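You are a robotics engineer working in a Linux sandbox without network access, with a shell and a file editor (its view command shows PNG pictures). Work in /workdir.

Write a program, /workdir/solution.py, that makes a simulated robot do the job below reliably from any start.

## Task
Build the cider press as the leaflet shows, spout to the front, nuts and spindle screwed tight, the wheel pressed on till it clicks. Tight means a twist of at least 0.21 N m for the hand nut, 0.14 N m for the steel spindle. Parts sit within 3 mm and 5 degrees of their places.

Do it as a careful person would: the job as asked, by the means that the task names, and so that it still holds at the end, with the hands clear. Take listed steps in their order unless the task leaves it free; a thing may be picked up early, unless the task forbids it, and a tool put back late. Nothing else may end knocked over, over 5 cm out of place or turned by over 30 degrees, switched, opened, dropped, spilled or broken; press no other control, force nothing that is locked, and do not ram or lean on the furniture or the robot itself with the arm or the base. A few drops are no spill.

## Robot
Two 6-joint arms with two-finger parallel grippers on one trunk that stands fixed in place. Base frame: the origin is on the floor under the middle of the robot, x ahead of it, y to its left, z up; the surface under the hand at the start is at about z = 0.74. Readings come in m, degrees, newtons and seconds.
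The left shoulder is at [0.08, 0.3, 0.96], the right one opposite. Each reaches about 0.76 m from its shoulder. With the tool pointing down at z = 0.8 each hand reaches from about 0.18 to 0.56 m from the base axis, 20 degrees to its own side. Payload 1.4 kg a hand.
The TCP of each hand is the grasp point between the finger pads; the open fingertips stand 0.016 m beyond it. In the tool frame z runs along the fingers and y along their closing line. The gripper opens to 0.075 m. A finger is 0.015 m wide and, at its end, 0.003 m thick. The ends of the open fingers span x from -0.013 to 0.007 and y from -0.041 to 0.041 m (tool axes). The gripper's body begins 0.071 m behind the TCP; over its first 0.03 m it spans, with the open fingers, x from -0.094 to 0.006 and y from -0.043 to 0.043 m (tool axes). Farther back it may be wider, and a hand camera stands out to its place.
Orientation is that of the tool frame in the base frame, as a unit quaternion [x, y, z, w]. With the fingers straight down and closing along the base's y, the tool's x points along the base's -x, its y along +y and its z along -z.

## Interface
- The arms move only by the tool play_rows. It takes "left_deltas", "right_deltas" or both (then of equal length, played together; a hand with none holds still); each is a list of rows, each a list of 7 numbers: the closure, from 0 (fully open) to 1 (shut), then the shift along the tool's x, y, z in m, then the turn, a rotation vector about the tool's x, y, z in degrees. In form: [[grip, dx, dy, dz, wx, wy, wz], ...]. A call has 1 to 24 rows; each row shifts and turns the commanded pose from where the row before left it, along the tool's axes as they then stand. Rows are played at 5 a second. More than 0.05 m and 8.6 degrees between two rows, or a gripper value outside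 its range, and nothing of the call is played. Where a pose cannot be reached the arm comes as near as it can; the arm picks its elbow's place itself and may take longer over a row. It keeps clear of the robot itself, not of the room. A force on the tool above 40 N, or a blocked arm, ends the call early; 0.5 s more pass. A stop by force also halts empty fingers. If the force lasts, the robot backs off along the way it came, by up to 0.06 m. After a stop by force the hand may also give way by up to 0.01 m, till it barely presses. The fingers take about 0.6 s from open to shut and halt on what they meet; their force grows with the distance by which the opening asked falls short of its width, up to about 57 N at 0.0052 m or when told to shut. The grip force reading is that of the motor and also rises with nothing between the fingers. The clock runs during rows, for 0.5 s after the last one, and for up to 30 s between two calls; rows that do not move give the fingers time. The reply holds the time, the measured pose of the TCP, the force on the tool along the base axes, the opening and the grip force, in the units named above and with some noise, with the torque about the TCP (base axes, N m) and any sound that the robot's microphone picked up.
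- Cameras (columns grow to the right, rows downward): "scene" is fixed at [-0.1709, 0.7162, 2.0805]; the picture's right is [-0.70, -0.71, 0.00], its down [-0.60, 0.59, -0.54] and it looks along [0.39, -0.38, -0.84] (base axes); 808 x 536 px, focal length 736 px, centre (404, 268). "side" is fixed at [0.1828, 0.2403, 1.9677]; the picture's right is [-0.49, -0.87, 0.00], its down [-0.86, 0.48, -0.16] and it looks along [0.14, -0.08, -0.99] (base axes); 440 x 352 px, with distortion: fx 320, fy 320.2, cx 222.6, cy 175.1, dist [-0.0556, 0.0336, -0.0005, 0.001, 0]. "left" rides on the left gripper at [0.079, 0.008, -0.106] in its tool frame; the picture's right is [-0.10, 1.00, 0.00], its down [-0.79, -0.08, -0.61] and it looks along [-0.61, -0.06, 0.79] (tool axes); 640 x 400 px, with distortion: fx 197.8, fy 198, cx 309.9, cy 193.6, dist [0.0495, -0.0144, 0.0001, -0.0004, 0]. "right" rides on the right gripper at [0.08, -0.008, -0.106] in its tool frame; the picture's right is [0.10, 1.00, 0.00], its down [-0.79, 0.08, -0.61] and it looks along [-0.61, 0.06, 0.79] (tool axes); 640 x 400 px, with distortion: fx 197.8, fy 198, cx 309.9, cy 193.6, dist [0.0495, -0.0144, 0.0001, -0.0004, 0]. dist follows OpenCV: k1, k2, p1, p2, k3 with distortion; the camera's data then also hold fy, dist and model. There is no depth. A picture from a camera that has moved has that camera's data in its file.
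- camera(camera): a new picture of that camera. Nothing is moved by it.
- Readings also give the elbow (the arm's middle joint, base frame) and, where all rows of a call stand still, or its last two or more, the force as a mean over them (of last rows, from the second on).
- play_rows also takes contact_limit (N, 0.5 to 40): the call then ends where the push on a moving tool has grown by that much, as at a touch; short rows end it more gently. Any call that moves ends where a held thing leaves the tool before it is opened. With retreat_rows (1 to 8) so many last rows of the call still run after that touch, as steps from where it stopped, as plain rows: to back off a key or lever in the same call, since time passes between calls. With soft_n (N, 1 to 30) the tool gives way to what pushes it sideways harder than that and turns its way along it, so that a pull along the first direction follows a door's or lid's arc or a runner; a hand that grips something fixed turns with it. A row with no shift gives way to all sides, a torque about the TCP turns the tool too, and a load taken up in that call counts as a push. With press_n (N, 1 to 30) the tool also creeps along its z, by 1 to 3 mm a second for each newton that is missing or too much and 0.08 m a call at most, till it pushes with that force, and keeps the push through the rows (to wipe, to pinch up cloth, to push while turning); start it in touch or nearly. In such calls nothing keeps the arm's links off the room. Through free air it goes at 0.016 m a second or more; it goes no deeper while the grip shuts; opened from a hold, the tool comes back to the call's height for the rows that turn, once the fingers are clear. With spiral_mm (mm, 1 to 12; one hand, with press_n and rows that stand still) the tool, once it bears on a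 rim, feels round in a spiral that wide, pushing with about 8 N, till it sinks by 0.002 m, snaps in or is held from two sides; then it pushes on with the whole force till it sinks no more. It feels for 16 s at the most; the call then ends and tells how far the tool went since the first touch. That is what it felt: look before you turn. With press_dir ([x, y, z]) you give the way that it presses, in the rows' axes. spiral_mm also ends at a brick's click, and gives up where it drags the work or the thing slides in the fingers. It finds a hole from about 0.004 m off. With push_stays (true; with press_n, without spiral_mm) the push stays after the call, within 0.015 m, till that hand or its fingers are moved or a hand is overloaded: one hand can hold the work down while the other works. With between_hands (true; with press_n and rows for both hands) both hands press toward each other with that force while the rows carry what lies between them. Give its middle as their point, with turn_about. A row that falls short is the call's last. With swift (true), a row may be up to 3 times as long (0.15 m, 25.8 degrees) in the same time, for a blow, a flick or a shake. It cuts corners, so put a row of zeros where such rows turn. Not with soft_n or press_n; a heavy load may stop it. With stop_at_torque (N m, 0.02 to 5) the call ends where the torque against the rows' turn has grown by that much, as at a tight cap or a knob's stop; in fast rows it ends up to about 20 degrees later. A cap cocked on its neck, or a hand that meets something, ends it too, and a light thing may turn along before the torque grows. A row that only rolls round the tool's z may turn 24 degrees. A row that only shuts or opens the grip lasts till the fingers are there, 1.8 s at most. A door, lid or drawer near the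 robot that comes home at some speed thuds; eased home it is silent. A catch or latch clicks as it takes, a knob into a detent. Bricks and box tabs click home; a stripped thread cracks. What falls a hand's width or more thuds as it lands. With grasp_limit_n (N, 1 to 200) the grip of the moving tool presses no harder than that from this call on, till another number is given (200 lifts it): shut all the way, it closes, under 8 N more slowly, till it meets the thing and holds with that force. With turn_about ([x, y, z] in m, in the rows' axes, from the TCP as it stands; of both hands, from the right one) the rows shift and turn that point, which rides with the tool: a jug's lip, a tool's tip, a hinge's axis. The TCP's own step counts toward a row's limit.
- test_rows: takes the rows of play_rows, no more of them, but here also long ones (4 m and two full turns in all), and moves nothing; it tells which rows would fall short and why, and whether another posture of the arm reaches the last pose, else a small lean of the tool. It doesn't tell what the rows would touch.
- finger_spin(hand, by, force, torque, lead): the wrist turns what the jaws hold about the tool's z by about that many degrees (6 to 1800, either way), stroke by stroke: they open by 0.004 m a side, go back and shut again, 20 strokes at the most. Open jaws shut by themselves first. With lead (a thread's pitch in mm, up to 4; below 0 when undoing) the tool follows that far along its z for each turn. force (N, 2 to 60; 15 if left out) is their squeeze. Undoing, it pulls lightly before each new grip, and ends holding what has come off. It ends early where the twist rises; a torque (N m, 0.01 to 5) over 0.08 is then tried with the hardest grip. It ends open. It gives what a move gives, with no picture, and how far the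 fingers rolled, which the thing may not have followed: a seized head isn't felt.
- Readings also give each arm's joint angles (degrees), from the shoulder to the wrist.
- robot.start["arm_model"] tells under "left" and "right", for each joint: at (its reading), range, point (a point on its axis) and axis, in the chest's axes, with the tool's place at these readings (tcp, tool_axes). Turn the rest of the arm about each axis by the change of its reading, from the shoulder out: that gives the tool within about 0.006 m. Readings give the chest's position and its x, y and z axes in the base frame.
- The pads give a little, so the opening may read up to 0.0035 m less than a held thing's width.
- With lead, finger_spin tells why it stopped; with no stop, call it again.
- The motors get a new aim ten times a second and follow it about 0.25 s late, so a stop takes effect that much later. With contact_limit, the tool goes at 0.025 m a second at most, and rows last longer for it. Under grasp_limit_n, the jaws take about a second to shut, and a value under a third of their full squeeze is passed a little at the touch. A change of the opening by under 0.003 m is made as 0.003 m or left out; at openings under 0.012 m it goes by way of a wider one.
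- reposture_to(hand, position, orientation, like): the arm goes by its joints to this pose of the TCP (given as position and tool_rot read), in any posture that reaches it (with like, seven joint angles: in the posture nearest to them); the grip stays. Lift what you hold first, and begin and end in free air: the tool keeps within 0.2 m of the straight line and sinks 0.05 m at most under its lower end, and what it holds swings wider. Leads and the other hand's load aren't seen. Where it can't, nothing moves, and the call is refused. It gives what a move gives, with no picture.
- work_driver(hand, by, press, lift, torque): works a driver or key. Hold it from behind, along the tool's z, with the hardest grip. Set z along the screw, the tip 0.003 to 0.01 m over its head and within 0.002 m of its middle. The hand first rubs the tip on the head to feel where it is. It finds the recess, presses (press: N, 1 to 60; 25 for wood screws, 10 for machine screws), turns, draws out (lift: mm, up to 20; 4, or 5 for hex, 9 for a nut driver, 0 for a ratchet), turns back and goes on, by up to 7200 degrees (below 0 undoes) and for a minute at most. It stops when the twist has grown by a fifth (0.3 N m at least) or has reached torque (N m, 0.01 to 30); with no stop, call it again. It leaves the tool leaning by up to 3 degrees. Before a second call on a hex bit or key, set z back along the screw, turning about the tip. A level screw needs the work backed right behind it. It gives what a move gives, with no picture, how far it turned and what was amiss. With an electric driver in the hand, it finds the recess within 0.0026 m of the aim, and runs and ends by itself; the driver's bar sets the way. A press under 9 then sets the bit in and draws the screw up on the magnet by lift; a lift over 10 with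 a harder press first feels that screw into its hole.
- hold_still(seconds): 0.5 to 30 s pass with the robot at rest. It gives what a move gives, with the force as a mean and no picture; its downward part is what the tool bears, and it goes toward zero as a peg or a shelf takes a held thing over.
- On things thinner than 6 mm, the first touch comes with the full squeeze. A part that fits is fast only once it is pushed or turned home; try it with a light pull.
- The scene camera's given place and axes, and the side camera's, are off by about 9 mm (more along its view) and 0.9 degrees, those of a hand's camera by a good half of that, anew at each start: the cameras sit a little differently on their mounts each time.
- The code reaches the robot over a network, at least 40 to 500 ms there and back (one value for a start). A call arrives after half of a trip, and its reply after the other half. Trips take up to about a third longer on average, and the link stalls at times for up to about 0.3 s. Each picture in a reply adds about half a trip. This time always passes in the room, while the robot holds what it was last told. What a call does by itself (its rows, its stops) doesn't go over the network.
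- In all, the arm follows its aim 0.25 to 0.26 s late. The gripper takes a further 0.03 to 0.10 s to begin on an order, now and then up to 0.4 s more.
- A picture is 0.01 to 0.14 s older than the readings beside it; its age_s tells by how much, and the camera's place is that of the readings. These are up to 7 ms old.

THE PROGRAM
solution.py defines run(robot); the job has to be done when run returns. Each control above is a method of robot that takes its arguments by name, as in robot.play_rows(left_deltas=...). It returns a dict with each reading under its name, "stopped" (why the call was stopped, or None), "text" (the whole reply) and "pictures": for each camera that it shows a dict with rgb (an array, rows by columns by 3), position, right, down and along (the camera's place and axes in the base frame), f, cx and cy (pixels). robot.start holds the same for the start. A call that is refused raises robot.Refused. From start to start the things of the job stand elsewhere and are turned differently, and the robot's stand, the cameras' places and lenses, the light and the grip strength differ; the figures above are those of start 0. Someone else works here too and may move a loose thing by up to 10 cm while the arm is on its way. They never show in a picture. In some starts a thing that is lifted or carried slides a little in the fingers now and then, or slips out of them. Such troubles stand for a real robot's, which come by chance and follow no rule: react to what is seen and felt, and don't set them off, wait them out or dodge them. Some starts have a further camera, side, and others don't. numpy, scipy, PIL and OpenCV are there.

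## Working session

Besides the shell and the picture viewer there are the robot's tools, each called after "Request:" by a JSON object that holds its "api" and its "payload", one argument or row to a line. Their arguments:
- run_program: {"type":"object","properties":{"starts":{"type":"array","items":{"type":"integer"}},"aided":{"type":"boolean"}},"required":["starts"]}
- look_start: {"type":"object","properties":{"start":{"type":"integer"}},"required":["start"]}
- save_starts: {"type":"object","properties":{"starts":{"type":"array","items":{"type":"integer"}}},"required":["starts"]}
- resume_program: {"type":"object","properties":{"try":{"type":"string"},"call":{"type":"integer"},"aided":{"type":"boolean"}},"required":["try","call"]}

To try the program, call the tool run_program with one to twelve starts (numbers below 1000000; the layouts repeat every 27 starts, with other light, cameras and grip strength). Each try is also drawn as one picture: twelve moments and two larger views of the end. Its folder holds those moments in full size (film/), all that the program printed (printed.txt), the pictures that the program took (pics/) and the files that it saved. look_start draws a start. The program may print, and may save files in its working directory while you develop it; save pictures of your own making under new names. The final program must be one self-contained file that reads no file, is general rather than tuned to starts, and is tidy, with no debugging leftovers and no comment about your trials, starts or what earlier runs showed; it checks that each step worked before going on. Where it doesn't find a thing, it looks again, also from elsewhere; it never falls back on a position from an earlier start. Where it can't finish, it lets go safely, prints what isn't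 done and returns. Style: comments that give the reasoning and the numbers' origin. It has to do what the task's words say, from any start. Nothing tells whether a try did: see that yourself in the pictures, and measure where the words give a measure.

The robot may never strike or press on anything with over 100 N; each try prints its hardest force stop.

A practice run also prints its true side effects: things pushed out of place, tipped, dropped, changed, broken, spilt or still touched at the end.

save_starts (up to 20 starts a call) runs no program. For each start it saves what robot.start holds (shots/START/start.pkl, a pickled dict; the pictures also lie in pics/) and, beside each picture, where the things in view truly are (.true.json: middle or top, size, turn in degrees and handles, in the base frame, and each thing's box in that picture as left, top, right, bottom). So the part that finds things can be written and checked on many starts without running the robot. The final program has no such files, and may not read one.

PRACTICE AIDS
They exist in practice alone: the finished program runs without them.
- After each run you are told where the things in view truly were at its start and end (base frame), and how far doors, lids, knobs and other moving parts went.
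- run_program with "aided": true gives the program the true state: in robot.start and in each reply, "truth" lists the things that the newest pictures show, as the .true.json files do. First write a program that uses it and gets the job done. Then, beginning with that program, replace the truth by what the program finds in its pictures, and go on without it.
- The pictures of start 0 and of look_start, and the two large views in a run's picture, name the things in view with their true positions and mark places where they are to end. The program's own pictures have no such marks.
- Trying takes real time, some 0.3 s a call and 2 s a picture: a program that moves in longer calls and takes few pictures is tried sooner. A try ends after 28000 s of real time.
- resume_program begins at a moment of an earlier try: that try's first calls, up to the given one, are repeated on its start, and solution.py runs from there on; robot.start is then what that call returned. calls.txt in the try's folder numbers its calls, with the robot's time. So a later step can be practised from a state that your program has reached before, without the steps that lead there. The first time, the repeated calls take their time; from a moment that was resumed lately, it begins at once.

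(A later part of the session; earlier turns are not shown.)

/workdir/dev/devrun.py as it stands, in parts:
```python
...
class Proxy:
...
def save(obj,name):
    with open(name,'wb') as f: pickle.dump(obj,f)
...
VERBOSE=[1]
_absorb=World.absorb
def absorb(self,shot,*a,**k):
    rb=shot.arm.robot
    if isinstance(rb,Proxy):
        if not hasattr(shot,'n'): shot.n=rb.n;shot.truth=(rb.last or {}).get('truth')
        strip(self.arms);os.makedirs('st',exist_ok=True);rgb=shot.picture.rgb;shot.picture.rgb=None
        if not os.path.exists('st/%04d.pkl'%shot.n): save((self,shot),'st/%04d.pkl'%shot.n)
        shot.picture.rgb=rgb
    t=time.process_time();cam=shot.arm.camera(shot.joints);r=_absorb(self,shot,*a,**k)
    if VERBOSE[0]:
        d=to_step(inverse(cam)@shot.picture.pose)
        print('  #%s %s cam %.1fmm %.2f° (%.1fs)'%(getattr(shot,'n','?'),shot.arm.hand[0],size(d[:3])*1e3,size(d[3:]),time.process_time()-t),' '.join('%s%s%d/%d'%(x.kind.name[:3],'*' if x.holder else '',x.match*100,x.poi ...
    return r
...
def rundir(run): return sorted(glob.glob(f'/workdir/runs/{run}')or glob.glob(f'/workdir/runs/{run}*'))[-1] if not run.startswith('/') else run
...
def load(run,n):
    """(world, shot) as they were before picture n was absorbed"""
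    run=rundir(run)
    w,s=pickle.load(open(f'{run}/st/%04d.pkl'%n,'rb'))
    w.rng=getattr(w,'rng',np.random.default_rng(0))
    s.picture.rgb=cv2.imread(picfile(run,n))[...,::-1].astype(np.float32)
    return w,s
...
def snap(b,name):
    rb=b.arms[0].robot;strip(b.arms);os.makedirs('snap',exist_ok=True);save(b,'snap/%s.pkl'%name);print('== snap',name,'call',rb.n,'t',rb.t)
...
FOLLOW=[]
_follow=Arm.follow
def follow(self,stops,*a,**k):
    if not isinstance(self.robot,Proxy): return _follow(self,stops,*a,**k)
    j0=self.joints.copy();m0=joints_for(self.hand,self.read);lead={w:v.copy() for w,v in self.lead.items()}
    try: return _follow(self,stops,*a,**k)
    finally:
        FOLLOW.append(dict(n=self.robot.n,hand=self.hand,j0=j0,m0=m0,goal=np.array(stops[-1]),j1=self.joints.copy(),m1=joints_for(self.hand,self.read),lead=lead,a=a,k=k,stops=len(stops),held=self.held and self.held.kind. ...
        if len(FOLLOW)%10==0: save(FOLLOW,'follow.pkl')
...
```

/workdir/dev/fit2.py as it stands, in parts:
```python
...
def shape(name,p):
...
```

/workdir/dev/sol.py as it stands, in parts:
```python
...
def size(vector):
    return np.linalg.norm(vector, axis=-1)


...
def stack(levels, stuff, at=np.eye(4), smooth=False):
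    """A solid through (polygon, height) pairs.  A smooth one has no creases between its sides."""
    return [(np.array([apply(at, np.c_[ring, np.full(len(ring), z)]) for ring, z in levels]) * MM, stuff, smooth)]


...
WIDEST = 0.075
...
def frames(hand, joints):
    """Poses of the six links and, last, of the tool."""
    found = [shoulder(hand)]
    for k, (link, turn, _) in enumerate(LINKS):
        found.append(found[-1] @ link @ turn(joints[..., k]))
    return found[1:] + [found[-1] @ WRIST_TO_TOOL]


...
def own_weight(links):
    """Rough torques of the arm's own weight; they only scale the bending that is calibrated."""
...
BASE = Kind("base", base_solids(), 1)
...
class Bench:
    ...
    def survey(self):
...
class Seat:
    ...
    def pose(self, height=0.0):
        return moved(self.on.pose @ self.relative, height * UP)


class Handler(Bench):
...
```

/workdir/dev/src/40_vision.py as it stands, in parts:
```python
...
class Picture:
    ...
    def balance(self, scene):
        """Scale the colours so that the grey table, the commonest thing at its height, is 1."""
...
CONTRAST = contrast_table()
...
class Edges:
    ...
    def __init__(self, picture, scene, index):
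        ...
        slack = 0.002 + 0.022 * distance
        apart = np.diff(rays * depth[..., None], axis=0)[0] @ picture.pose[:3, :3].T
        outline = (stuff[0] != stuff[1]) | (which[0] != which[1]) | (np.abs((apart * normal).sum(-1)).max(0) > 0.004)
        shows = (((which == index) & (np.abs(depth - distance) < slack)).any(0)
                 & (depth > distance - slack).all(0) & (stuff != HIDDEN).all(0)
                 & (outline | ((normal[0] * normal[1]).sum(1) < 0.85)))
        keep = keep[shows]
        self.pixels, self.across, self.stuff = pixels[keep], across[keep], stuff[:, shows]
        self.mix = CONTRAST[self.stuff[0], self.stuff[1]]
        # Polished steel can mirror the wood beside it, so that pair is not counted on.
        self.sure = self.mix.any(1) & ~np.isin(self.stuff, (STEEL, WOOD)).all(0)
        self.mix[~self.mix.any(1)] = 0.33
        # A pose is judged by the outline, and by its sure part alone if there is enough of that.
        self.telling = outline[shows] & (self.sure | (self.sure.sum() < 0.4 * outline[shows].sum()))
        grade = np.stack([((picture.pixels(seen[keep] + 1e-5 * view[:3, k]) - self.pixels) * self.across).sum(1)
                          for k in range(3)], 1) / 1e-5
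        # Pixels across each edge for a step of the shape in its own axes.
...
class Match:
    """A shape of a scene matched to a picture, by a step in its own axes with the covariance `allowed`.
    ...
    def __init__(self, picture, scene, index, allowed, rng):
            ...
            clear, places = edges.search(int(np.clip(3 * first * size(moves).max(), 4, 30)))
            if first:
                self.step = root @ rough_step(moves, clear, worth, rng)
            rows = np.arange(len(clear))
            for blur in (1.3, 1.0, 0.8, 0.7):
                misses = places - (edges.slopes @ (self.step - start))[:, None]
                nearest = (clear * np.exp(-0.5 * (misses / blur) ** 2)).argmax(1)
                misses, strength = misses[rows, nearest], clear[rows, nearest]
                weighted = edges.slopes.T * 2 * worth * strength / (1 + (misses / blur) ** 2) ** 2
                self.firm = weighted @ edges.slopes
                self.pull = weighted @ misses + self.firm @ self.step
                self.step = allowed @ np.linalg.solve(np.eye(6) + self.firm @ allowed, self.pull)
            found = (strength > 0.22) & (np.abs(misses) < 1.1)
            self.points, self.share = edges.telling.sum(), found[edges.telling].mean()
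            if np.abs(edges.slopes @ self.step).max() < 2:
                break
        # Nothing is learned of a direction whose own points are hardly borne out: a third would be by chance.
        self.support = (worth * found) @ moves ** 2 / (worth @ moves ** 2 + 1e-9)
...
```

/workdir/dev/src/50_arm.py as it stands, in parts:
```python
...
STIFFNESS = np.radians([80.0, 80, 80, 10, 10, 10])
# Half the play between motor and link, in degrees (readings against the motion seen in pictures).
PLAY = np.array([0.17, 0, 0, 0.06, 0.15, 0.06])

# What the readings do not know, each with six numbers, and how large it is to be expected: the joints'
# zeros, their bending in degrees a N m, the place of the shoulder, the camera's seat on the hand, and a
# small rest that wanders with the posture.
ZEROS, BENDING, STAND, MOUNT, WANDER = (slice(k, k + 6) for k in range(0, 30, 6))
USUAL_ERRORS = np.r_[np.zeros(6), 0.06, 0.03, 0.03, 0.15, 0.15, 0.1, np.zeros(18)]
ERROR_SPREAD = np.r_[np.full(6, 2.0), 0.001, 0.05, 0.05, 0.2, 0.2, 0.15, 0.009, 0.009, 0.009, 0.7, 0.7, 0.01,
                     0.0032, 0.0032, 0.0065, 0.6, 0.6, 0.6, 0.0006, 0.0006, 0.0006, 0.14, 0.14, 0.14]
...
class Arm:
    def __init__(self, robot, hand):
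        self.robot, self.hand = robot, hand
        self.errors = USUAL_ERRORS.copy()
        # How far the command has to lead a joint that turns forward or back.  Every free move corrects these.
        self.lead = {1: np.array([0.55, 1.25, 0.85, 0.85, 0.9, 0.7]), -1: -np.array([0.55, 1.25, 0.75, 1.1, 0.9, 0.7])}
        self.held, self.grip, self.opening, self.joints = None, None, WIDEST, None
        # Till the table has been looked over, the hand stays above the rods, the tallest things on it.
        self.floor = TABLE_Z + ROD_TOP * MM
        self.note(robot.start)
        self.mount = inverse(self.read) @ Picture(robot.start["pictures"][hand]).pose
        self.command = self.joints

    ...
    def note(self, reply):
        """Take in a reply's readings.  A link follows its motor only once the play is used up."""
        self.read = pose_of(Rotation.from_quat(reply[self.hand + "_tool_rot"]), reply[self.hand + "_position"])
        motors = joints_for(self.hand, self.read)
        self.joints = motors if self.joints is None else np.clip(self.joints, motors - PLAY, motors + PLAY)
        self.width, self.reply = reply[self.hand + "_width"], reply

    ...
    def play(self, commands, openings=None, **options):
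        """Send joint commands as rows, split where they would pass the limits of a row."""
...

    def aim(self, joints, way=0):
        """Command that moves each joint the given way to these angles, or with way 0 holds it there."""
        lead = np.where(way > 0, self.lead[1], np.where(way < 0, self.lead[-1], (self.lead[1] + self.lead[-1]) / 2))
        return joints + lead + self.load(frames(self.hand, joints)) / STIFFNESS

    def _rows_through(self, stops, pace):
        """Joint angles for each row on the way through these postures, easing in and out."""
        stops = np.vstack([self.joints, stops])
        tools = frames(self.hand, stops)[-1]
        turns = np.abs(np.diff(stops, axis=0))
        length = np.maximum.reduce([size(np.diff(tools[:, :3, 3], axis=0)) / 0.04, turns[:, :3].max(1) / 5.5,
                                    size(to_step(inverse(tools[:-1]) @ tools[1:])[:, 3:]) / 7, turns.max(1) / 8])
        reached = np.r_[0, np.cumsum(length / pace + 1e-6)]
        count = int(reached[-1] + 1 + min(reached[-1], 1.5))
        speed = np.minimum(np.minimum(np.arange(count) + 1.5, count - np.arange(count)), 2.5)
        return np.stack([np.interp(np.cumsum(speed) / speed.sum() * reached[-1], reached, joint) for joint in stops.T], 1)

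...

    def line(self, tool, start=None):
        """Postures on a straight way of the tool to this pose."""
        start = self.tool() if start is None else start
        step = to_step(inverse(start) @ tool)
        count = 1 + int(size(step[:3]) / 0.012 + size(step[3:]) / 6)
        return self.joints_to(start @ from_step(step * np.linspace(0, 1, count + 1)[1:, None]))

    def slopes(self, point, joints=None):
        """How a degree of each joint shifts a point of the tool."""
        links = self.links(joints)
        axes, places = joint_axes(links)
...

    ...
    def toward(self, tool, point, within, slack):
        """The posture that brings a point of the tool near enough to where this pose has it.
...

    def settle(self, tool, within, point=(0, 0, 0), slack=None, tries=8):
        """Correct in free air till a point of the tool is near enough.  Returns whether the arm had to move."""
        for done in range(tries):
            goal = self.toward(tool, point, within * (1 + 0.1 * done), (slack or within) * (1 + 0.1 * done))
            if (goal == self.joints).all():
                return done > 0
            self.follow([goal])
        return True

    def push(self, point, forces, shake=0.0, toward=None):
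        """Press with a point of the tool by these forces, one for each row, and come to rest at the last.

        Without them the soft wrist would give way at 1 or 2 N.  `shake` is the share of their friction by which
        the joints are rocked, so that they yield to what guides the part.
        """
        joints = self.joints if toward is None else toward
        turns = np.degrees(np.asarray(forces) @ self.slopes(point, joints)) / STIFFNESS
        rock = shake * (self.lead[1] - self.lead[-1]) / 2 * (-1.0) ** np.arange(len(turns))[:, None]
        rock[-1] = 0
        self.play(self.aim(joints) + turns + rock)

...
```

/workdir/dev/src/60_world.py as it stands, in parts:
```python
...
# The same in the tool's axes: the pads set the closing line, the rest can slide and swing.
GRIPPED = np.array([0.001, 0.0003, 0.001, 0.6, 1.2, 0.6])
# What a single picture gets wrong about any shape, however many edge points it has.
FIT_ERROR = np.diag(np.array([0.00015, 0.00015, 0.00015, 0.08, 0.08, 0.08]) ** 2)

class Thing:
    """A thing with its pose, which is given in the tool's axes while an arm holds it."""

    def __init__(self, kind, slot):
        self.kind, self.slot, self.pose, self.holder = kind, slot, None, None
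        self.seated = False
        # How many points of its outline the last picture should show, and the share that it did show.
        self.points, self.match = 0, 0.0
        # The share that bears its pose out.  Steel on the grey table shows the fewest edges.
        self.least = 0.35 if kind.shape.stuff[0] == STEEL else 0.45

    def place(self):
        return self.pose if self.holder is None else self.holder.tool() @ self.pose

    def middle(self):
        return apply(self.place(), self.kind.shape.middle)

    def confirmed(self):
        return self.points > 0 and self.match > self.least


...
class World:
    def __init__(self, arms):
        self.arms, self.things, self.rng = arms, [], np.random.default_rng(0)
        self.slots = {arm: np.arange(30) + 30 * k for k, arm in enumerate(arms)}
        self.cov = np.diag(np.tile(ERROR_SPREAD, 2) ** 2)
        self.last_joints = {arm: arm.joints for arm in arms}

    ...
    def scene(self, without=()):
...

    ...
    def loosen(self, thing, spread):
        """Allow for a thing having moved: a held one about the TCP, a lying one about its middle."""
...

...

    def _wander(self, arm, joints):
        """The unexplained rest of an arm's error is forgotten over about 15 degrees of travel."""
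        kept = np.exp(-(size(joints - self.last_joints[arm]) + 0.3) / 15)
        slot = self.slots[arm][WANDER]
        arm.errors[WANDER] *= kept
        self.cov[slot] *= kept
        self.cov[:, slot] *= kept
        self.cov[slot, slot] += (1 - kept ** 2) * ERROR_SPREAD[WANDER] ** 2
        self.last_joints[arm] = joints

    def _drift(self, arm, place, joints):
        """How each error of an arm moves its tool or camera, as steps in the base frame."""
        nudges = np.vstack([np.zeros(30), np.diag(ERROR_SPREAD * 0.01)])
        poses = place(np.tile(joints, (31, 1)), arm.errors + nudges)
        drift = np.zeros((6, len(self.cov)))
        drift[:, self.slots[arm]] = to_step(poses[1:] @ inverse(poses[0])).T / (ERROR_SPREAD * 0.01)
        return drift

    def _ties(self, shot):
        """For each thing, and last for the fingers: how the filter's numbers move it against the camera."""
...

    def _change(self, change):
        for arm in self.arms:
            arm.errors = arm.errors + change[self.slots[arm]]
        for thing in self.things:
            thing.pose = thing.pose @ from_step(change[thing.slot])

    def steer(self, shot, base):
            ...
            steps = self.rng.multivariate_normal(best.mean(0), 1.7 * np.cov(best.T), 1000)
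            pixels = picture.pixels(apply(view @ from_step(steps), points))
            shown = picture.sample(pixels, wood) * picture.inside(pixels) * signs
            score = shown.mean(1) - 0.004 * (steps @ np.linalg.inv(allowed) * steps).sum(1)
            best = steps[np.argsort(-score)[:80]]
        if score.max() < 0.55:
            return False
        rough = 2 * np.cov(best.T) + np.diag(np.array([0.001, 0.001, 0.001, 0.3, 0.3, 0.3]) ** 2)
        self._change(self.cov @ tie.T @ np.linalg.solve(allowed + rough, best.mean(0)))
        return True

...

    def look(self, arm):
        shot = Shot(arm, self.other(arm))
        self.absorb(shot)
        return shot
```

```bash
cd /workdir/dev; cat play.py; python play.py 020 253 2>&1 | tail -45; ls ../runs/*/follow.pkl
```

```text
from devrun import *
VERBOSE[0]=0
def study(run,ref,ns=None):
    ns=ns or sorted(int(os.path.basename(f)[:4]) for f in glob.glob(rundir(run)+'/st/*.pkl'))
    F=pickle.load(open(rundir(run)+'/follow.pkl','rb'));W,s0=load(run,ref);W.absorb(s0);A=s0.arm;err=A.errors.copy();err[WANDER]=0;out=[]
    for n in ns:
        w,s=load(run,n)
        if s.arm.hand!=A.hand: continue
        m=joints_for(A.hand,s.arm.read);A.errors=err.copy();A.held=W.things[w.things.index(s.arm.held)] if s.arm.held else None
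        if A.held: A.held.pose=s.arm.held.pose;A.held.holder=A
        A.joints=m;pic=s.picture;pic.pose=A.camera(m);scene=W.scene();k=0;scene+=[(hand_shape(s.width),A.tool(m))];pic.balance(scene)
        sl=np.array([to_step(inverse(pic.pose)@A.camera(m+.01*np.eye(6)[j]))/.01 for j in range(6)]).T
        C=sl@np.diag(np.array([.4,.15,.15,.3,.4,.4])**2)@sl.T+FIT_ERROR
        for th in [W.things[0]]+[t for t in W.things if t.kind in(RING,) or t.seated]:
            tie=-carry_step(inverse(th.pose)@pic.pose);al=tie@C@tie.T;mt=Match(pic,scene,W.things.index(th),1.5*al+4*FIT_ERROR,W.rng)
            if mt.share<.5: continue
            e=np.linalg.inv(np.eye(6)+mt.firm@FIT_ERROR);g=C@tie.T@np.linalg.inv(np.eye(6)+e@mt.firm@al)@e;d=g@mt.pull;C=C-g@mt.firm@tie@C;pic.pose=pic.pose@from_step(d);scene[-1]=(scene[-1][0],pic.pose@inverse(A.mount@from_step(err[MOUNT])))
        dq=np.linalg.solve(sl,to_step(inverse(A.camera(m))@pic.pose));last=np.zeros(6)
        for r in F:
            if r['n']<n and r['hand']==A.hand: last=np.where(np.abs(r['m1']-r['m0'])>.1,r['m1']-r['m0'],last)
        f=lambda v:' '.join('%5.2f'%x for x in v);print(n,'link-motor',f(dq),'| motor',f(m-joints_for(A.hand,s0.arm.read)),'| last',f(last))
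if __name__=='__main__': study(sys.argv[1],int(sys.argv[2]))
229 link-motor -0.18  0.01 -0.06  0.11 -0.00 -0.00 | motor  0.11 -9.97 20.80 -17.32  0.07  0.17 | last  0.00  0.00  0.00  0.00  0.00  0.00
234 link-motor  0.08 -0.04 -0.01  0.16  0.11  0.01 | motor  0.45 -2.59  5.24 -3.53  0.00  0.03 | last  0.31 -0.25  0.50 -0.32 -0.14 -0.18
241 link-motor  0.03 -0.06 -0.01  0.25  0.04 -0.02 | motor  0.11 -1.83  4.25 -2.69  0.04  0.05 | last  0.68  0.31 -0.64  0.34  0.13 -0.18
246 link-motor  0.13 -0.09  0.02  0.25  0.15  0.07 | motor -0.06 -1.03  1.97 -1.08 -0.09 -0.03 | last  0.38  0.11 -0.19 -0.13 -0.17 -0.18
249 link-motor  0.09 -0.11  0.07  0.21  0.12  0.06 | motor -0.03 -0.66  1.60 -0.84 -0.06 -0.01 | last  0.38  0.37 -0.36  0.24 -0.17 -0.18
253 link-motor  0.05 -0.10  0.06  0.22  0.07  0.06 | motor  0.00  0.00  0.00  0.00  0.00  0.00 | last  0.38  0.64 -0.61  0.36  0.14 -0.18
258 link-motor -0.02  0.04 -0.12  0.21 -0.10 -0.17 | motor  0.12 -2.72  9.71 -8.47  0.38  0.29 | last  0.38 -3.78  9.34 -7.77  0.12  0.11
260 link-motor -0.02  0.07 -0.16  0.13 -0.09 -0.16 | motor  0.07 -2.57  5.94 -4.08  0.28  0.26 | last  0.38  0.15 -3.77  4.39 -0.10  0.11
264 link-motor -0.01 -0.00 -0.07  0.23 -0.08 -0.19 | motor  0.05  0.46 -0.74  0.48  0.26  0.24 | last  0.38 -0.30  0.46 -0.32 -0.10  0.11
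269 link-motor -0.05 -0.07  0.04  0.20 -0.12 -0.21 | motor  0.08  0.94 -1.88  1.41  0.30  0.31 | last  0.38 -0.11  0.49 -0.12 -0.10  0.13
271 link-motor -0.02 -0.07  0.04  0.28 -0.06 -0.11 | motor  0.06  1.64 -3.06  2.18  0.28  0.23 | last  0.38  0.69 -1.18  0.77 -0.10  0.13
273 link-motor  0.02 -0.05 -0.00  0.27 -0.02 -0.13 | motor  0.00  1.68 -3.62  2.26  0.20  0.26 | last  0.38  0.69 -0.56  0.77 -0.10  0.13
278 link-motor -0.02 -0.05  0.05  0.26 -0.03 -0.07 | motor  0.04  2.21 -3.72  2.33  0.21  0.19 | last  0.38  0.19 -0.42  0.20 -0.10  0.13
284 link-motor  0.02 -0.06  0.13  0.09 -0.01 -0.26 | motor  0.20 -1.49  6.86 -6.52  0.63  0.61 | last  0.38 -4.10 10.78 -8.56  0.31  0.34
286 link-motor -0.02  0.09  0.04  0.11 -0.09 -0.36 | motor  0.19 -1.22  2.17 -1.73  0.60  0.66 | last  0.38  0.27 -4.69  4.79  0.31  0.34
291 link-motor -0.11 -0.06  0.11  0.14 -0.06 -0.29 | motor  0.31  1.05 -1.96  1.59  0.62  0.60 | last  0.11  0.51  0.18 -0.22  0.31  0.34
295 link-motor -0.08 -0.10  0.11  0.26 -0.01 -0.27 | motor  0.27  1.51 -3.16  2.44  0.55  0.58 | last  0.11 -0.30  0.50 -0.36  0.31 -0.12
300 link-motor -0.06  0.02  0.05  0.06  0.18 -0.06 | motor  0.20 -1.37  6.51 -6.11  0.38  0.47 | last  0.11 -4.34  9.46 -7.01 -0.29 -0.50
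302 link-motor -0.12 -0.01  0.02  0.19  0.09 -0.12 | motor  0.21 -1.25  2.18 -1.28  0.37  0.54 | last  0.11  0.12 -4.33  4.83 -0.29 -0.50
311 link-motor -0.21 -0.08  0.03  0.35 -0.08 -0.03 | motor  0.30  3.28 -5.49  3.59  0.40  0.49 | last  0.12  0.66 -0.57  0.54  0.16 -0.11
317 link-motor -0.33 -0.04 -0.05  0.41 -0.23 -0.12 | motor  0.30  3.97 -8.19  5.39  0.52  0.57 | last -0.45 -0.77  1.76 -1.00  0.10 -0.11
326 link-motor  0.01 -0.11  0.06  0.30 -0.10 -0.10 | motor  0.68  3.73 -7.48  4.67  0.35  0.57 | last  0.45  0.25 -0.52  0.39 -0.14  0.13
329 link-motor -0.33 -0.06 -0.02  0.32 -0.37 -0.07 | motor  0.61  3.24 -6.55  4.60  0.54  0.50 | last -0.14 -0.58 -0.13  0.47 -0.14  0.13
332 link-motor -0.29 -0.02 -0.03  0.29 -0.29 -0.03 | motor  0.26  3.21 -6.54  4.47  0.48  0.49 | last -0.27 -0.58 -0.12  0.47 -0.14  0.13
340 link-motor -0.09 -0.02 -0.13  0.22 -0.19  0.05 | motor  0.83 -1.60  5.08 -6.92  0.82  0.99 | last  0.19 -5.66 12.22 -9.08 -0.11 -0.32
342 link-motor -0.17  0.02 -0.16  0.31 -0.22  0.00 | motor  0.92 -1.54  3.76 -5.13  0.87  1.00 | last  0.19 -5.66 -1.32  1.79 -0.11 -0.32
344 link-motor -0.31 -0.18  0.12  0.52 -0.13 -0.06 | motor -0.21  3.14 -6.48  4.49  0.76  1.00 | last -1.13  4.68 -10.24  9.62 -0.11 -0.32
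346 link-motor -0.35 -0.24  0.14  0.56 -0.46 -0.09 | motor  0.75  3.75 -7.20  4.73  1.24  0.96 | last  0.96  0.61 -0.72  0.24  0.48 -0.32
355 link-motor -0.20 -0.19  0.10  0.48 -0.55 -0.10 | motor  0.50  3.85 -8.17  4.89  1.11  1.02 | last  0.66  0.38 -1.44  0.43 -0.25 -0.11
359 link-motor -0.49 -0.19  0.15  0.34 -0.58 -0.11 | motor -0.06  3.74 -7.51  4.71  1.18  1.03 | last -0.44  0.40 -0.81  0.52 -0.25 -0.11
364 link-motor -0.42 -0.21  0.08  0.30 -0.35 -0.10 | motor -0.11 -2.29  5.50 -4.91  0.80  0.69 | last -0.44 -5.84 12.40 -8.71 -0.29 -0.51
../runs/015_start0/follow.pkl
../runs/018_start0/follow.pkl
../runs/019_start0/follow.pkl
../runs/020_start0/follow.pkl
```

```bash
cd /workdir/dev; cat > t14.py <<'E'
from devrun import *
import matplotlib
E
python -c "import matplotlib" 2>&1; cat > t14.py <<'E'
from devrun import *
rows=[]
for run in ('015','018','019','020'):
    for r in pickle.load(open(rundir(run)+'/follow.pkl','rb')):
        if r['k'].get('free',True) and len(r['a'])<2 and r['stops']==1:
            d=r['goal']-r['j0'];tau=own_weight(frames(r['hand'],r['goal']))
            for j in range(6):
                if abs(d[j])>.004:
                    w=1 if d[j]>0 else -1;rows.append((r['hand']=='left',j,w,abs(d[j]),tau[j],r['goal'][j]+r['lead'][w][j]-r['m1'][j],(r['m1'][j]-r['m0'][j])*w))
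R=np.array(rows)
for left in (1,0):
  for j in range(6):
    o='%s J%d'%('RL'[left],j+1)
    for lo,hi in ((3,999),(.6,3),(0,.6)):
        s=R[(R[:,0]==left)&(R[:,1]==j)&(R[:,3]>lo)&(R[:,3]<=hi)&(R[:,6]>.1)]
        o+=' |'
        for w in (1,-1):
            t=s[s[:,2]==w]
            o+=' n%2d %5.2f±%.2f'%(len(t),t[:,5].mean(),t[:,5].std()) if len(t) else ' '*15
    print(o)
for left in (1,0):
  for j in (1,2,3):
    for w in (1,-1):
        s=R[(R[:,0]==left)&(R[:,1]==j)&(R[:,3]>3)&(R[:,2]==w)];s=s[np.argsort(np.abs(s[:,4]))]
        print('RL'[left],j+1,w,' '.join('%.1f:%.2f'%(a,b) for a,b in s[:,4:6][:16]))
E
python t14.py
```

```text
Traceback (most recent call last):
  File "<string>", line 1, in <module>
    import matplotlib
ModuleNotFoundError: No module named 'matplotlib'
L J1 | n 3  0.73±0.12 n 2 -0.60±0.08 |                n 1 -0.63±0.00 | n14  0.62±0.07 n14 -0.69±0.09
L J2 | n 1  1.63±0.00 n 4 -1.18±0.32 |                n 1 -1.72±0.00 | n14  1.31±0.16 n15 -2.02±0.21
L J3 | n 3  0.88±0.23 n 2 -1.32±0.21 | n 4  0.58±0.25 n 2 -1.40±0.61 | n14  0.16±0.26 n13 -1.54±0.25
L J4 | n 1  0.97±0.00 n 4 -1.15±0.31 | n 1  0.58±0.00 n 4 -1.20±0.18 |                              
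L J5 | n 3  1.20±0.10 n 2 -0.99±0.06 | n 2  1.28±0.40                |                              
L J6 | n 3  1.00±0.16 n 3 -1.01±0.03 |                               |                              
R J1 | n 3  0.49±0.20                |                n 2 -0.59±0.08 | n16  0.57±0.11 n18 -0.61±0.16
R J2 | n 8  1.49±0.40                | n 8  1.91±0.34 n 4 -2.38±0.30 | n18  1.66±0.24 n 8 -1.87±0.52
R J3 | n 2  0.70±0.08 n 7 -1.02±0.21 | n10  1.80±0.59 n14 -1.31±0.66 | n11  0.94±0.62 n13 -1.07±0.33
R J4 | n 6  1.08±0.23 n 4 -0.96±0.30 | n13  1.29±0.48 n 6 -1.72±0.31 |                              
R J5 | n 3  1.30±0.14 n 2 -1.05±0.10 |                               |                              
R J6 | n 3  0.81±0.14 n 2 -0.83±0.14 | n 1  0.86±0.00 n 1 -0.64±0.00 |                              
L 2 1 11.5:1.63
L 2 -1 4.4:-1.23 4.4:-0.66 7.3:-1.36 8.0:-1.48
L 3 1 4.1:0.57 5.5:1.11 6.0:0.97
L 3 -1 5.3:-1.52 5.5:-1.11
L 4 1 1.3:0.97
L 4 -1 0.7:-0.62 1.1:-1.28 1.2:-1.42 1.3:-1.29
R 2 1 6.4:0.78 8.4:1.15 9.8:1.23 11.6:1.44 12.3:1.85 12.5:1.74 12.6:1.67 12.6:2.10
R 2 -1 
R 3 1 4.4:0.62 5.1:0.79
R 3 -1 4.1:-1.05 5.4:-1.06 5.8:-1.11 5.8:-0.58 5.8:-1.33 5.8:-1.06 5.9:-0.95
R 4 1 0.2:0.82 1.0:1.46 1.0:0.96 1.0:1.28 1.0:0.85 1.0:1.10
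R 4 -1 0.1:-0.73 0.6:-0.74 0.8:-0.90 1.2:-1.47
```

```bash
cd /workdir/dev; python - <<'E'
import re
def sub(f,a,b,n=1):
    s=open(f).read();assert s.count(a)>=1,(f,a);open(f,'w').write(s.replace(a,b) if n==0 else s.replace(a,b,n))
f='src/50_arm.py'
sub(f,'''PLAY = np.array([0.17, 0, 0, 0.06, 0.15, 0.06])
''','''PLAY = np.array([0.17, 0, 0, 0.06, 0.15, 0.06])
# By how many degrees a command has to lead each joint (measured in free moves), and how much that may differ:
# a sag, its growth for each N m of weight, the friction against the way of the move, and its growth.
USUAL_DRAG = np.array([(0, 0, 0.6, 0), (0, -0.01, 0.35, 0.11), (0, -0.02, 0.35, 0.11),
                       (0, -0.05, 0.7, 0.4), (0, 0, 0.9, 0.4), (0, 0, 0.85, 0.4)])
DRAG_SPREAD = np.array([(0.1, 0, 0.15, 0), (0.2, 0.03, 0.2, 0.025), (0.2, 0.04, 0.2, 0.03)] + [(0.15, 0.15, 0.2, 0.15)] * 3)
''')
sub(f,'''        # How far the command has to lead a joint that turns forward or back.  Every free move corrects these.
        self.lead = {1: np.array([0.55, 1.25, 0.85, 0.85, 0.9, 0.7]), -1: -np.array([0.55, 1.25, 0.75, 1.1, 0.9, 0.7])}
        self.held, self.grip, self.opening, self.joints = None, None, WIDEST, None
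''','''        self.drag, self.drag_cov = USUAL_DRAG.copy(), DRAG_SPREAD[:, :, None] ** 2 * np.eye(4)
        self.held, self.grip, self.opening = None, None, WIDEST
        self.motors = self.joints = np.zeros(6)
''')
sub(f,'''        self.joints = motors if self.joints is None else np.clip(self.joints, motors - PLAY, motors + PLAY)
''','''        lag = self.joints - self.motors
        self.motors, self.joints = motors, np.clip(self.joints, motors + np.minimum(-PLAY, lag), motors + np.maximum(PLAY, lag))
''')
s=open(f).read()
a=s.index('    def aim(');b=s.index('    def _rows_through')
s=s[:a]+'''    def _drag_terms(self, joints, way):
        links = frames(self.hand, joints)
        weight = own_weight(links) - self.load(links)
        return np.stack(np.broadcast_arrays(1.0, weight, way, way * np.abs(weight)), -1)

    def aim(self, joints, way=0):
        """Command that moves each joint the given way to these angles, or with way 0 holds it there."""
        return (joints + (self._drag_terms(joints, way) * self.drag).sum(-1)
                + self.load(frames(self.hand, joints)) / STIFFNESS)

    def _learn(self, way, short, distance):
        """Correct the drag of the joints that went some way and fell short by this much; a Kalman step for each."""
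        self.drag_cov = self.drag_cov + np.diag([0.15, 0, 0.07, 0]) ** 2 * min(distance / 20 + 0.03, 1)
        terms = self._drag_terms(self.joints, way) * np.abs(way)[:, None]
        tie = np.einsum("jab,jb->ja", self.drag_cov, terms)
        gain = tie / ((tie * terms).sum(1, keepdims=True) + 0.22 ** 2)
        self.drag = self.drag + gain * np.clip(short, -0.7, 0.7)[:, None]
        self.drag_cov = self.drag_cov - gain[:, :, None] * tie[:, None]

'''+s[b:]
a=s.index('    def follow(');b=s.index('    def line(')
s=s[:a]+'''    def follow(self, stops, pace=1.0, free=True, opening=None, urge=0.0):
        """Go through these postures and rest at the last.  In free air, learn from what is missing there."""
        path, start = self._rows_through(stops, pace), self.joints
        change = np.diff(np.vstack([start, path]), axis=0)
        ways = np.sign(change) * (np.abs(change) > 0.004)
        commands = self.aim(path, ways) + urge * ways
        self.opening = self.opening if opening is None else opening
        self.play([*commands, commands[-1], commands[-1], self.aim(path[-1])])
        # How far each joint went since it last turned round.
        run = np.abs(change * np.cumprod(ways[::-1] == ways[-1], 0)[::-1]).sum(0)
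        self.joints = np.where(run > 1, self.motors - ways[-1] * PLAY, self.joints)
        if free:
            went = (run > 1) | ((self.joints - start) * ways[-1] > 0.12) & (len(stops) == 1)
            self._learn(ways[-1] * went, path[-1] + urge * ways[-1] - self.joints, np.abs(change).sum())

'''+s[b:]
a=s.index('    def settle(');b=s.index('    def push(')
s=s[:a]+'''    def settle(self, tool, within, point=(0, 0, 0), slack=None, tries=6):
        """Correct in free air till a point of the tool is near enough.  Returns whether the arm had to move."""
        urge = np.zeros(6)
        for done in range(tries):
            start = self.joints
            goal = self.toward(tool, point, within * (1 + 0.1 * done), (slack or within) * (1 + 0.1 * done))
            if (goal == start).all():
                return done > 0
            self.follow([goal], urge=urge)
            # It takes more to break a joint loose than to keep it going.
            urge = (urge + 0.15) * (np.abs(self.joints - start) < np.minimum(0.4 * np.abs(goal - start), 0.12))
        return True

'''+s[b:]
s=s.replace("rock = shake * (self.lead[1] - self.lead[-1]) / 2 *","rock = shake * (self.aim(joints, 1) - self.aim(joints)) *")
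s=s.replace('''        self.note(robot.start)
''','''        self.note(robot.start)
        self.joints = self.motors
''')
open(f,'w').write(s)

f='src/40_vision.py'
sub(f,'''        self.mix = CONTRAST''','''        self.outward = -np.diff((which[:, shows] == index).astype(int), axis=0)[0]
        self.mix = CONTRAST''')
sub(f,'''                weighted = edges.slopes.T * 2 * worth * strength / (1 + (misses / blur) ** 2) ** 2
''','''                weights = 2 * worth * strength / (1 + (misses / blur) ** 2) ** 2
                # The whole outline may look a quarter of a pixel too wide, which must not pass for nearness.
                swell = weights * edges.outward
                weighted = edges.slopes.T * weights - np.outer(swell @ edges.slopes, swell) / (swell @ edges.outward + 16)
''')

f='src/60_world.py'
sub(f,'''

class Thing:''','''# Where in its play a link has come to rest after a move, in degrees; it may coast on.
LOOSE = np.array([0.17, 0.03, 0.03, 0.08, 0.17, 0.08])


class Thing:''')
sub(f,'''        self.cov = np.diag(np.tile(ERROR_SPREAD, 2) ** 2)
''','''        self.play_slots = {arm: np.arange(6) + 60 + 6 * k for k, arm in enumerate(arms)}
        self.cov = np.diag(np.r_[ERROR_SPREAD, ERROR_SPREAD, LOOSE, LOOSE] ** 2)
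''')
s=open(f).read()
a=s.index('    def _wander(');b=s.index('    def _drift')
s=s[:a]+'''    def _forget(self, slot, kept, spread):
        self.cov[slot] *= np.reshape(kept, (-1, 1))
        self.cov[:, slot] *= kept
        self.cov[slot, slot] += (1 - kept ** 2) * spread ** 2

    def _wander(self, arm, joints):
        """The unexplained rest of an arm's error is forgotten over about 15 degrees of travel, its play at once."""
        turns = np.abs(joints - self.last_joints[arm])
        kept = np.exp(-(size(turns) + 0.3) / 15)
        arm.errors[WANDER] *= kept
        self._forget(self.slots[arm][WANDER], kept, ERROR_SPREAD[WANDER])
        self._forget(self.play_slots[arm], kept * np.exp(-turns / 0.3), LOOSE)

'''+s[b:]
s=s.replace('''(ERROR_SPREAD * 0.01)
        return drift''','''(ERROR_SPREAD * 0.01)
        drift[:, self.play_slots[arm]] = drift[:, self.slots[arm][ZEROS]]
        return drift''')
s=s.replace('''    def _change(self, change):
        for arm in self.arms:
            arm.errors = arm.errors + change[self.slots[arm]]
''','''    def _change(self, change, shot):
        latest = shot.joints is shot.arm.joints
        shot.joints = self.last_joints[shot.arm] = shot.joints + change[self.play_slots[shot.arm]]
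        shot.arm.joints = shot.joints if latest else shot.arm.joints
        for arm in self.arms:
            arm.errors = arm.errors + change[self.slots[arm]]
''')
s=s.replace("best.mean(0)))\n        return True","best.mean(0)), shot)\n        return True")
a=s.index('    def absorb(');b=s.index('    def look(')
s=s[:a]+'''    def _match(self, shot, index, tie, wider=1):
        allowed = wider ** 2 * (1.5 * tie @ self.cov @ tie.T + 4 * FIT_ERROR)
        return Match(shot.picture, self.scene() + shot.aim(), index, allowed, self.rng)

    def _correct(self, shot, tie, match, error):
        eased = np.linalg.inv(np.eye(6) + match.firm @ error)
        gain = self.cov @ tie.T @ np.linalg.inv(np.eye(6) + eased @ match.firm @ tie @ self.cov @ tie.T) @ eased
        self._change(gain @ match.pull, shot)
        self.cov -= gain @ match.firm @ tie @ self.cov
        self.cov = (self.cov + self.cov.T) / 2

    def absorb(self, shot):
        """Correct arms and things by a picture, the plainest first.  What it does not bear out is left as it is."""
        arm, other = shot.arm, self.other(shot.arm)
        self._wander(arm, shot.joints)
        self._wander(other, other.joints)
        self.last_joints.update({arm: shot.joints, other: other.joints})
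        shot.picture.balance(self.scene() + shot.aim())
        ties = self._ties(shot)
        fingers = self._match(shot, len(self.things), ties[-1])
        if fingers.share > 0.6:
            self._correct(shot, ties[-1], fingers, 9 * FIT_ERROR)
        sizes = [thing.kind.shape.radius / size(thing.middle() - shot.picture.pose[:3, 3]) for thing in self.things]
        for index in sorted(range(len(sizes)), key=lambda k: -sizes[k] * self.things[k].least ** 6):
            thing = self.things[index]
            if sizes[index] < 0.05:
                thing.points = 0
                continue
            match = self._match(shot, index, ties[index])
            if match.points > 30 and match.share < 0.8 and (thing.kind is BASE or thing.holder is arm):
                # The base cannot move, so the arm has; a held part may have slid in the fingers.
                again = self._match(shot, index, ties[index], 3)
                if again.share > max(match.share + 0.15, 0.7):
                    match = again
                    if thing.kind is BASE:
                        self._forget(self.play_slots[arm], np.zeros(6), 2 * LOOSE)
                        self._forget(self.slots[arm][WANDER], np.zeros(6), ERROR_SPREAD[WANDER])
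                    else:
                        self.loosen(thing, 2 * GRIPPED)
            thing.points, thing.match = match.points, match.share
            if thing.confirmed():
                self._correct(shot, ties[index], match, FIT_ERROR)
        shot.aim()

'''+s[b:]
s=s.replace("GRIPPED = np.array([0.001, 0.0003, 0.001, 0.6, 1.2, 0.6])","GRIPPED = np.array([0.001, 0.0003, 0.001, 0.6, 2.5, 0.6])")
open(f,'w').write(s)

f='devrun.py'
sub(f,"lead={w:v.copy() for w,v in self.lead.items()}","g=np.array(stops[-1]);lead={w:self.aim(g,w)-g+w*k.get('urge',0) for w in (1,-1)};last=g-(np.array(stops[-2]) if len(stops)>1 else j0)")
sub(f,"stops=len(stops),","stops=len(stops),last=last,")
E
python build.py; cat > ../solution.py <<'E'
import sys; sys.path.insert(0,'/workdir/dev')
from exp import *
def run(robot):
    VERBOSE[0]=0;t=time.time();rb=Proxy(robot);b=Handler(rb)
    try:
        shots=b.survey();snap(b,'survey')
        tr=[]
        for s in shots:
            for x in s.truth or []:
                if not any(x['name']==y['name'] and np.allclose(x['centre'],y['centre'],atol=.004) for y in tr): tr.append(x)
        names={'pan':'pan','ring':'ring','stave':'stave','hoop':'hoop','ram':'ram','beam':'beam','nut':'nut','spindle':'spindle'};E=[]
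        for th in b.world.things:
            c=[np.array(x['centre']) for x in tr if th.kind.name in names and names[th.kind.name] in x['name']]
            if c: d=min((th.middle()-x for x in c),key=size);E.append((th.kind.name,d*1e3))
        m=np.median([d for _,d in E],0);print('common',m,' '.join('%s %.0f'%(n,size(d-m)) for n,d in E))
        for a in b.arms: print(a.hand,a.drag.T.round(2).tolist())
    except Exception: traceback.print_exc(file=sys.stdout)
    save(FOLLOW,'follow.pkl');print('time %.0f wait %.0f robot %.0f calls %d'%(time.time()-t,rb.wait,rb.t,rb.n))
E
python -c "import sol"; python - <<'E'
import pickle,json,glob
for s in range(27):
    t=json.load(open(f'/workdir/shots/{s}/pics/000_scene.true.json'));t=t if isinstance(t,list) else t.get('things',t)
    p=[x for x in t if 'pan' in x['name']]
    print(s,[ (x.get('centre'),x.get('yaw')) for x in p],end='; ')
E
head -30 layouts.py
```

```text
0 [([0.39, 0.422, 0.752], -180.0)]; 1 [([0.39, 0.472, 0.752], -180.0)]; 2 [([0.492, 0.421, 0.752], 180.0)]; 3 [([0.39, 0.372, 0.752], -180.0)]; 4 [([0.49, 0.372, 0.752], -180.0)]; 5 [([0.49, 0.322, 0.752], -180.0)]; 6 [([0.49, 0.422, 0.752], -180.0)]; 7 [([0.44, 0.472, 0.752], -180.0)]; 8 [([0.54, 0.372, 0.752], -180.0)]; 9 [([0.44, 0.422, 0.752], -180.0)]; 10 [([0.536, 0.317, 0.752], -179.0)]; 11 [([0.44, 0.322, 0.752], -180.0)]; 12 [([0.49, 0.422, 0.752], -180.0)]; 13 [([0.49, 0.522, 0.752], -180.0)]; 14 [([0.54, 0.372, 0.752], -180.0)]; 15 [([0.39, 0.372, 0.752], -180.0)]; 16 [([0.49, 0.372, 0.752], -180.0)]; 17 [([0.39, 0.422, 0.752], -180.0)]; 18 [([0.49, 0.472, 0.752], -180.0)]; 19 [([0.39, 0.372, 0.752], -180.0)]; 20 [([0.44, 0.372, 0.752], -180.0)]; 21 [([0.49, 0.422, 0.752], -180.0)]; 22 [([0.49, 0.422, 0.752], -180.0)]; 23 [([0.49, 0.322, 0.752], -180.0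)]; 24 [([0.39, 0.472, 0.752], -180.0)]; 25 [([0.49, 0.522, 0.752], -180.0)]; 26 [([0.39, 0.422, 0.752], -180.0)]; import json,glob,numpy as np
def layout(n):
    T={}
    for f in sorted(glob.glob(f'/workdir/shots/{n}/pics/*.true.json')):
        for t in json.load(open(f))['things']:
            T[(t['name'],tuple(t['centre']))]=t
    L={}
    for (k,_),t in T.items(): L.setdefault(k,[]).append(t)
    return L
if __name__=='__main__':
  d=lambda p:'%3.0f/%3.0f'%(100*np.hypot(p[0]-.06,p[1]-.3),100*np.hypot(p[0]-.06,p[1]+.3))
  print('n  base xy       base    pan     ring    beam    yaw  hoop    ram     spind   stave(far from L, far from R) yaw nuts')
  for n in range(27):
    L=layout(n);p=np.array(L['juice pan'][0]['centre'][:2])-[0,.0165];b=p+[.105,-.305]
    g=lambda k:d(L[k][0]['centre']) if k in L else '   -   '
    S=np.array([t['centre'] for t in L['oak stave']])
    print('%2d %.3f %.3f'%(n,*b),d(b),d(p),g('slotted ring'),g('cross beam'),'%4.0f'%L['cross beam'][0]['yaw'],g('top hoop'),g('wooden ram'),g('steel spindle'),'%3.0f %3.0f %4.0f'%(100*np.hypot(S[:,0]-.06,S[:,1]-.3).max(),100*np.hypot(S[:,0]-.06,S[:,1]+.3).max(),L['oak stave'][0]['yaw']),len(S),[d(t['centre']) for t in L.get('hand nut',[])],L['juice pan'][0]['yaw'])
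```

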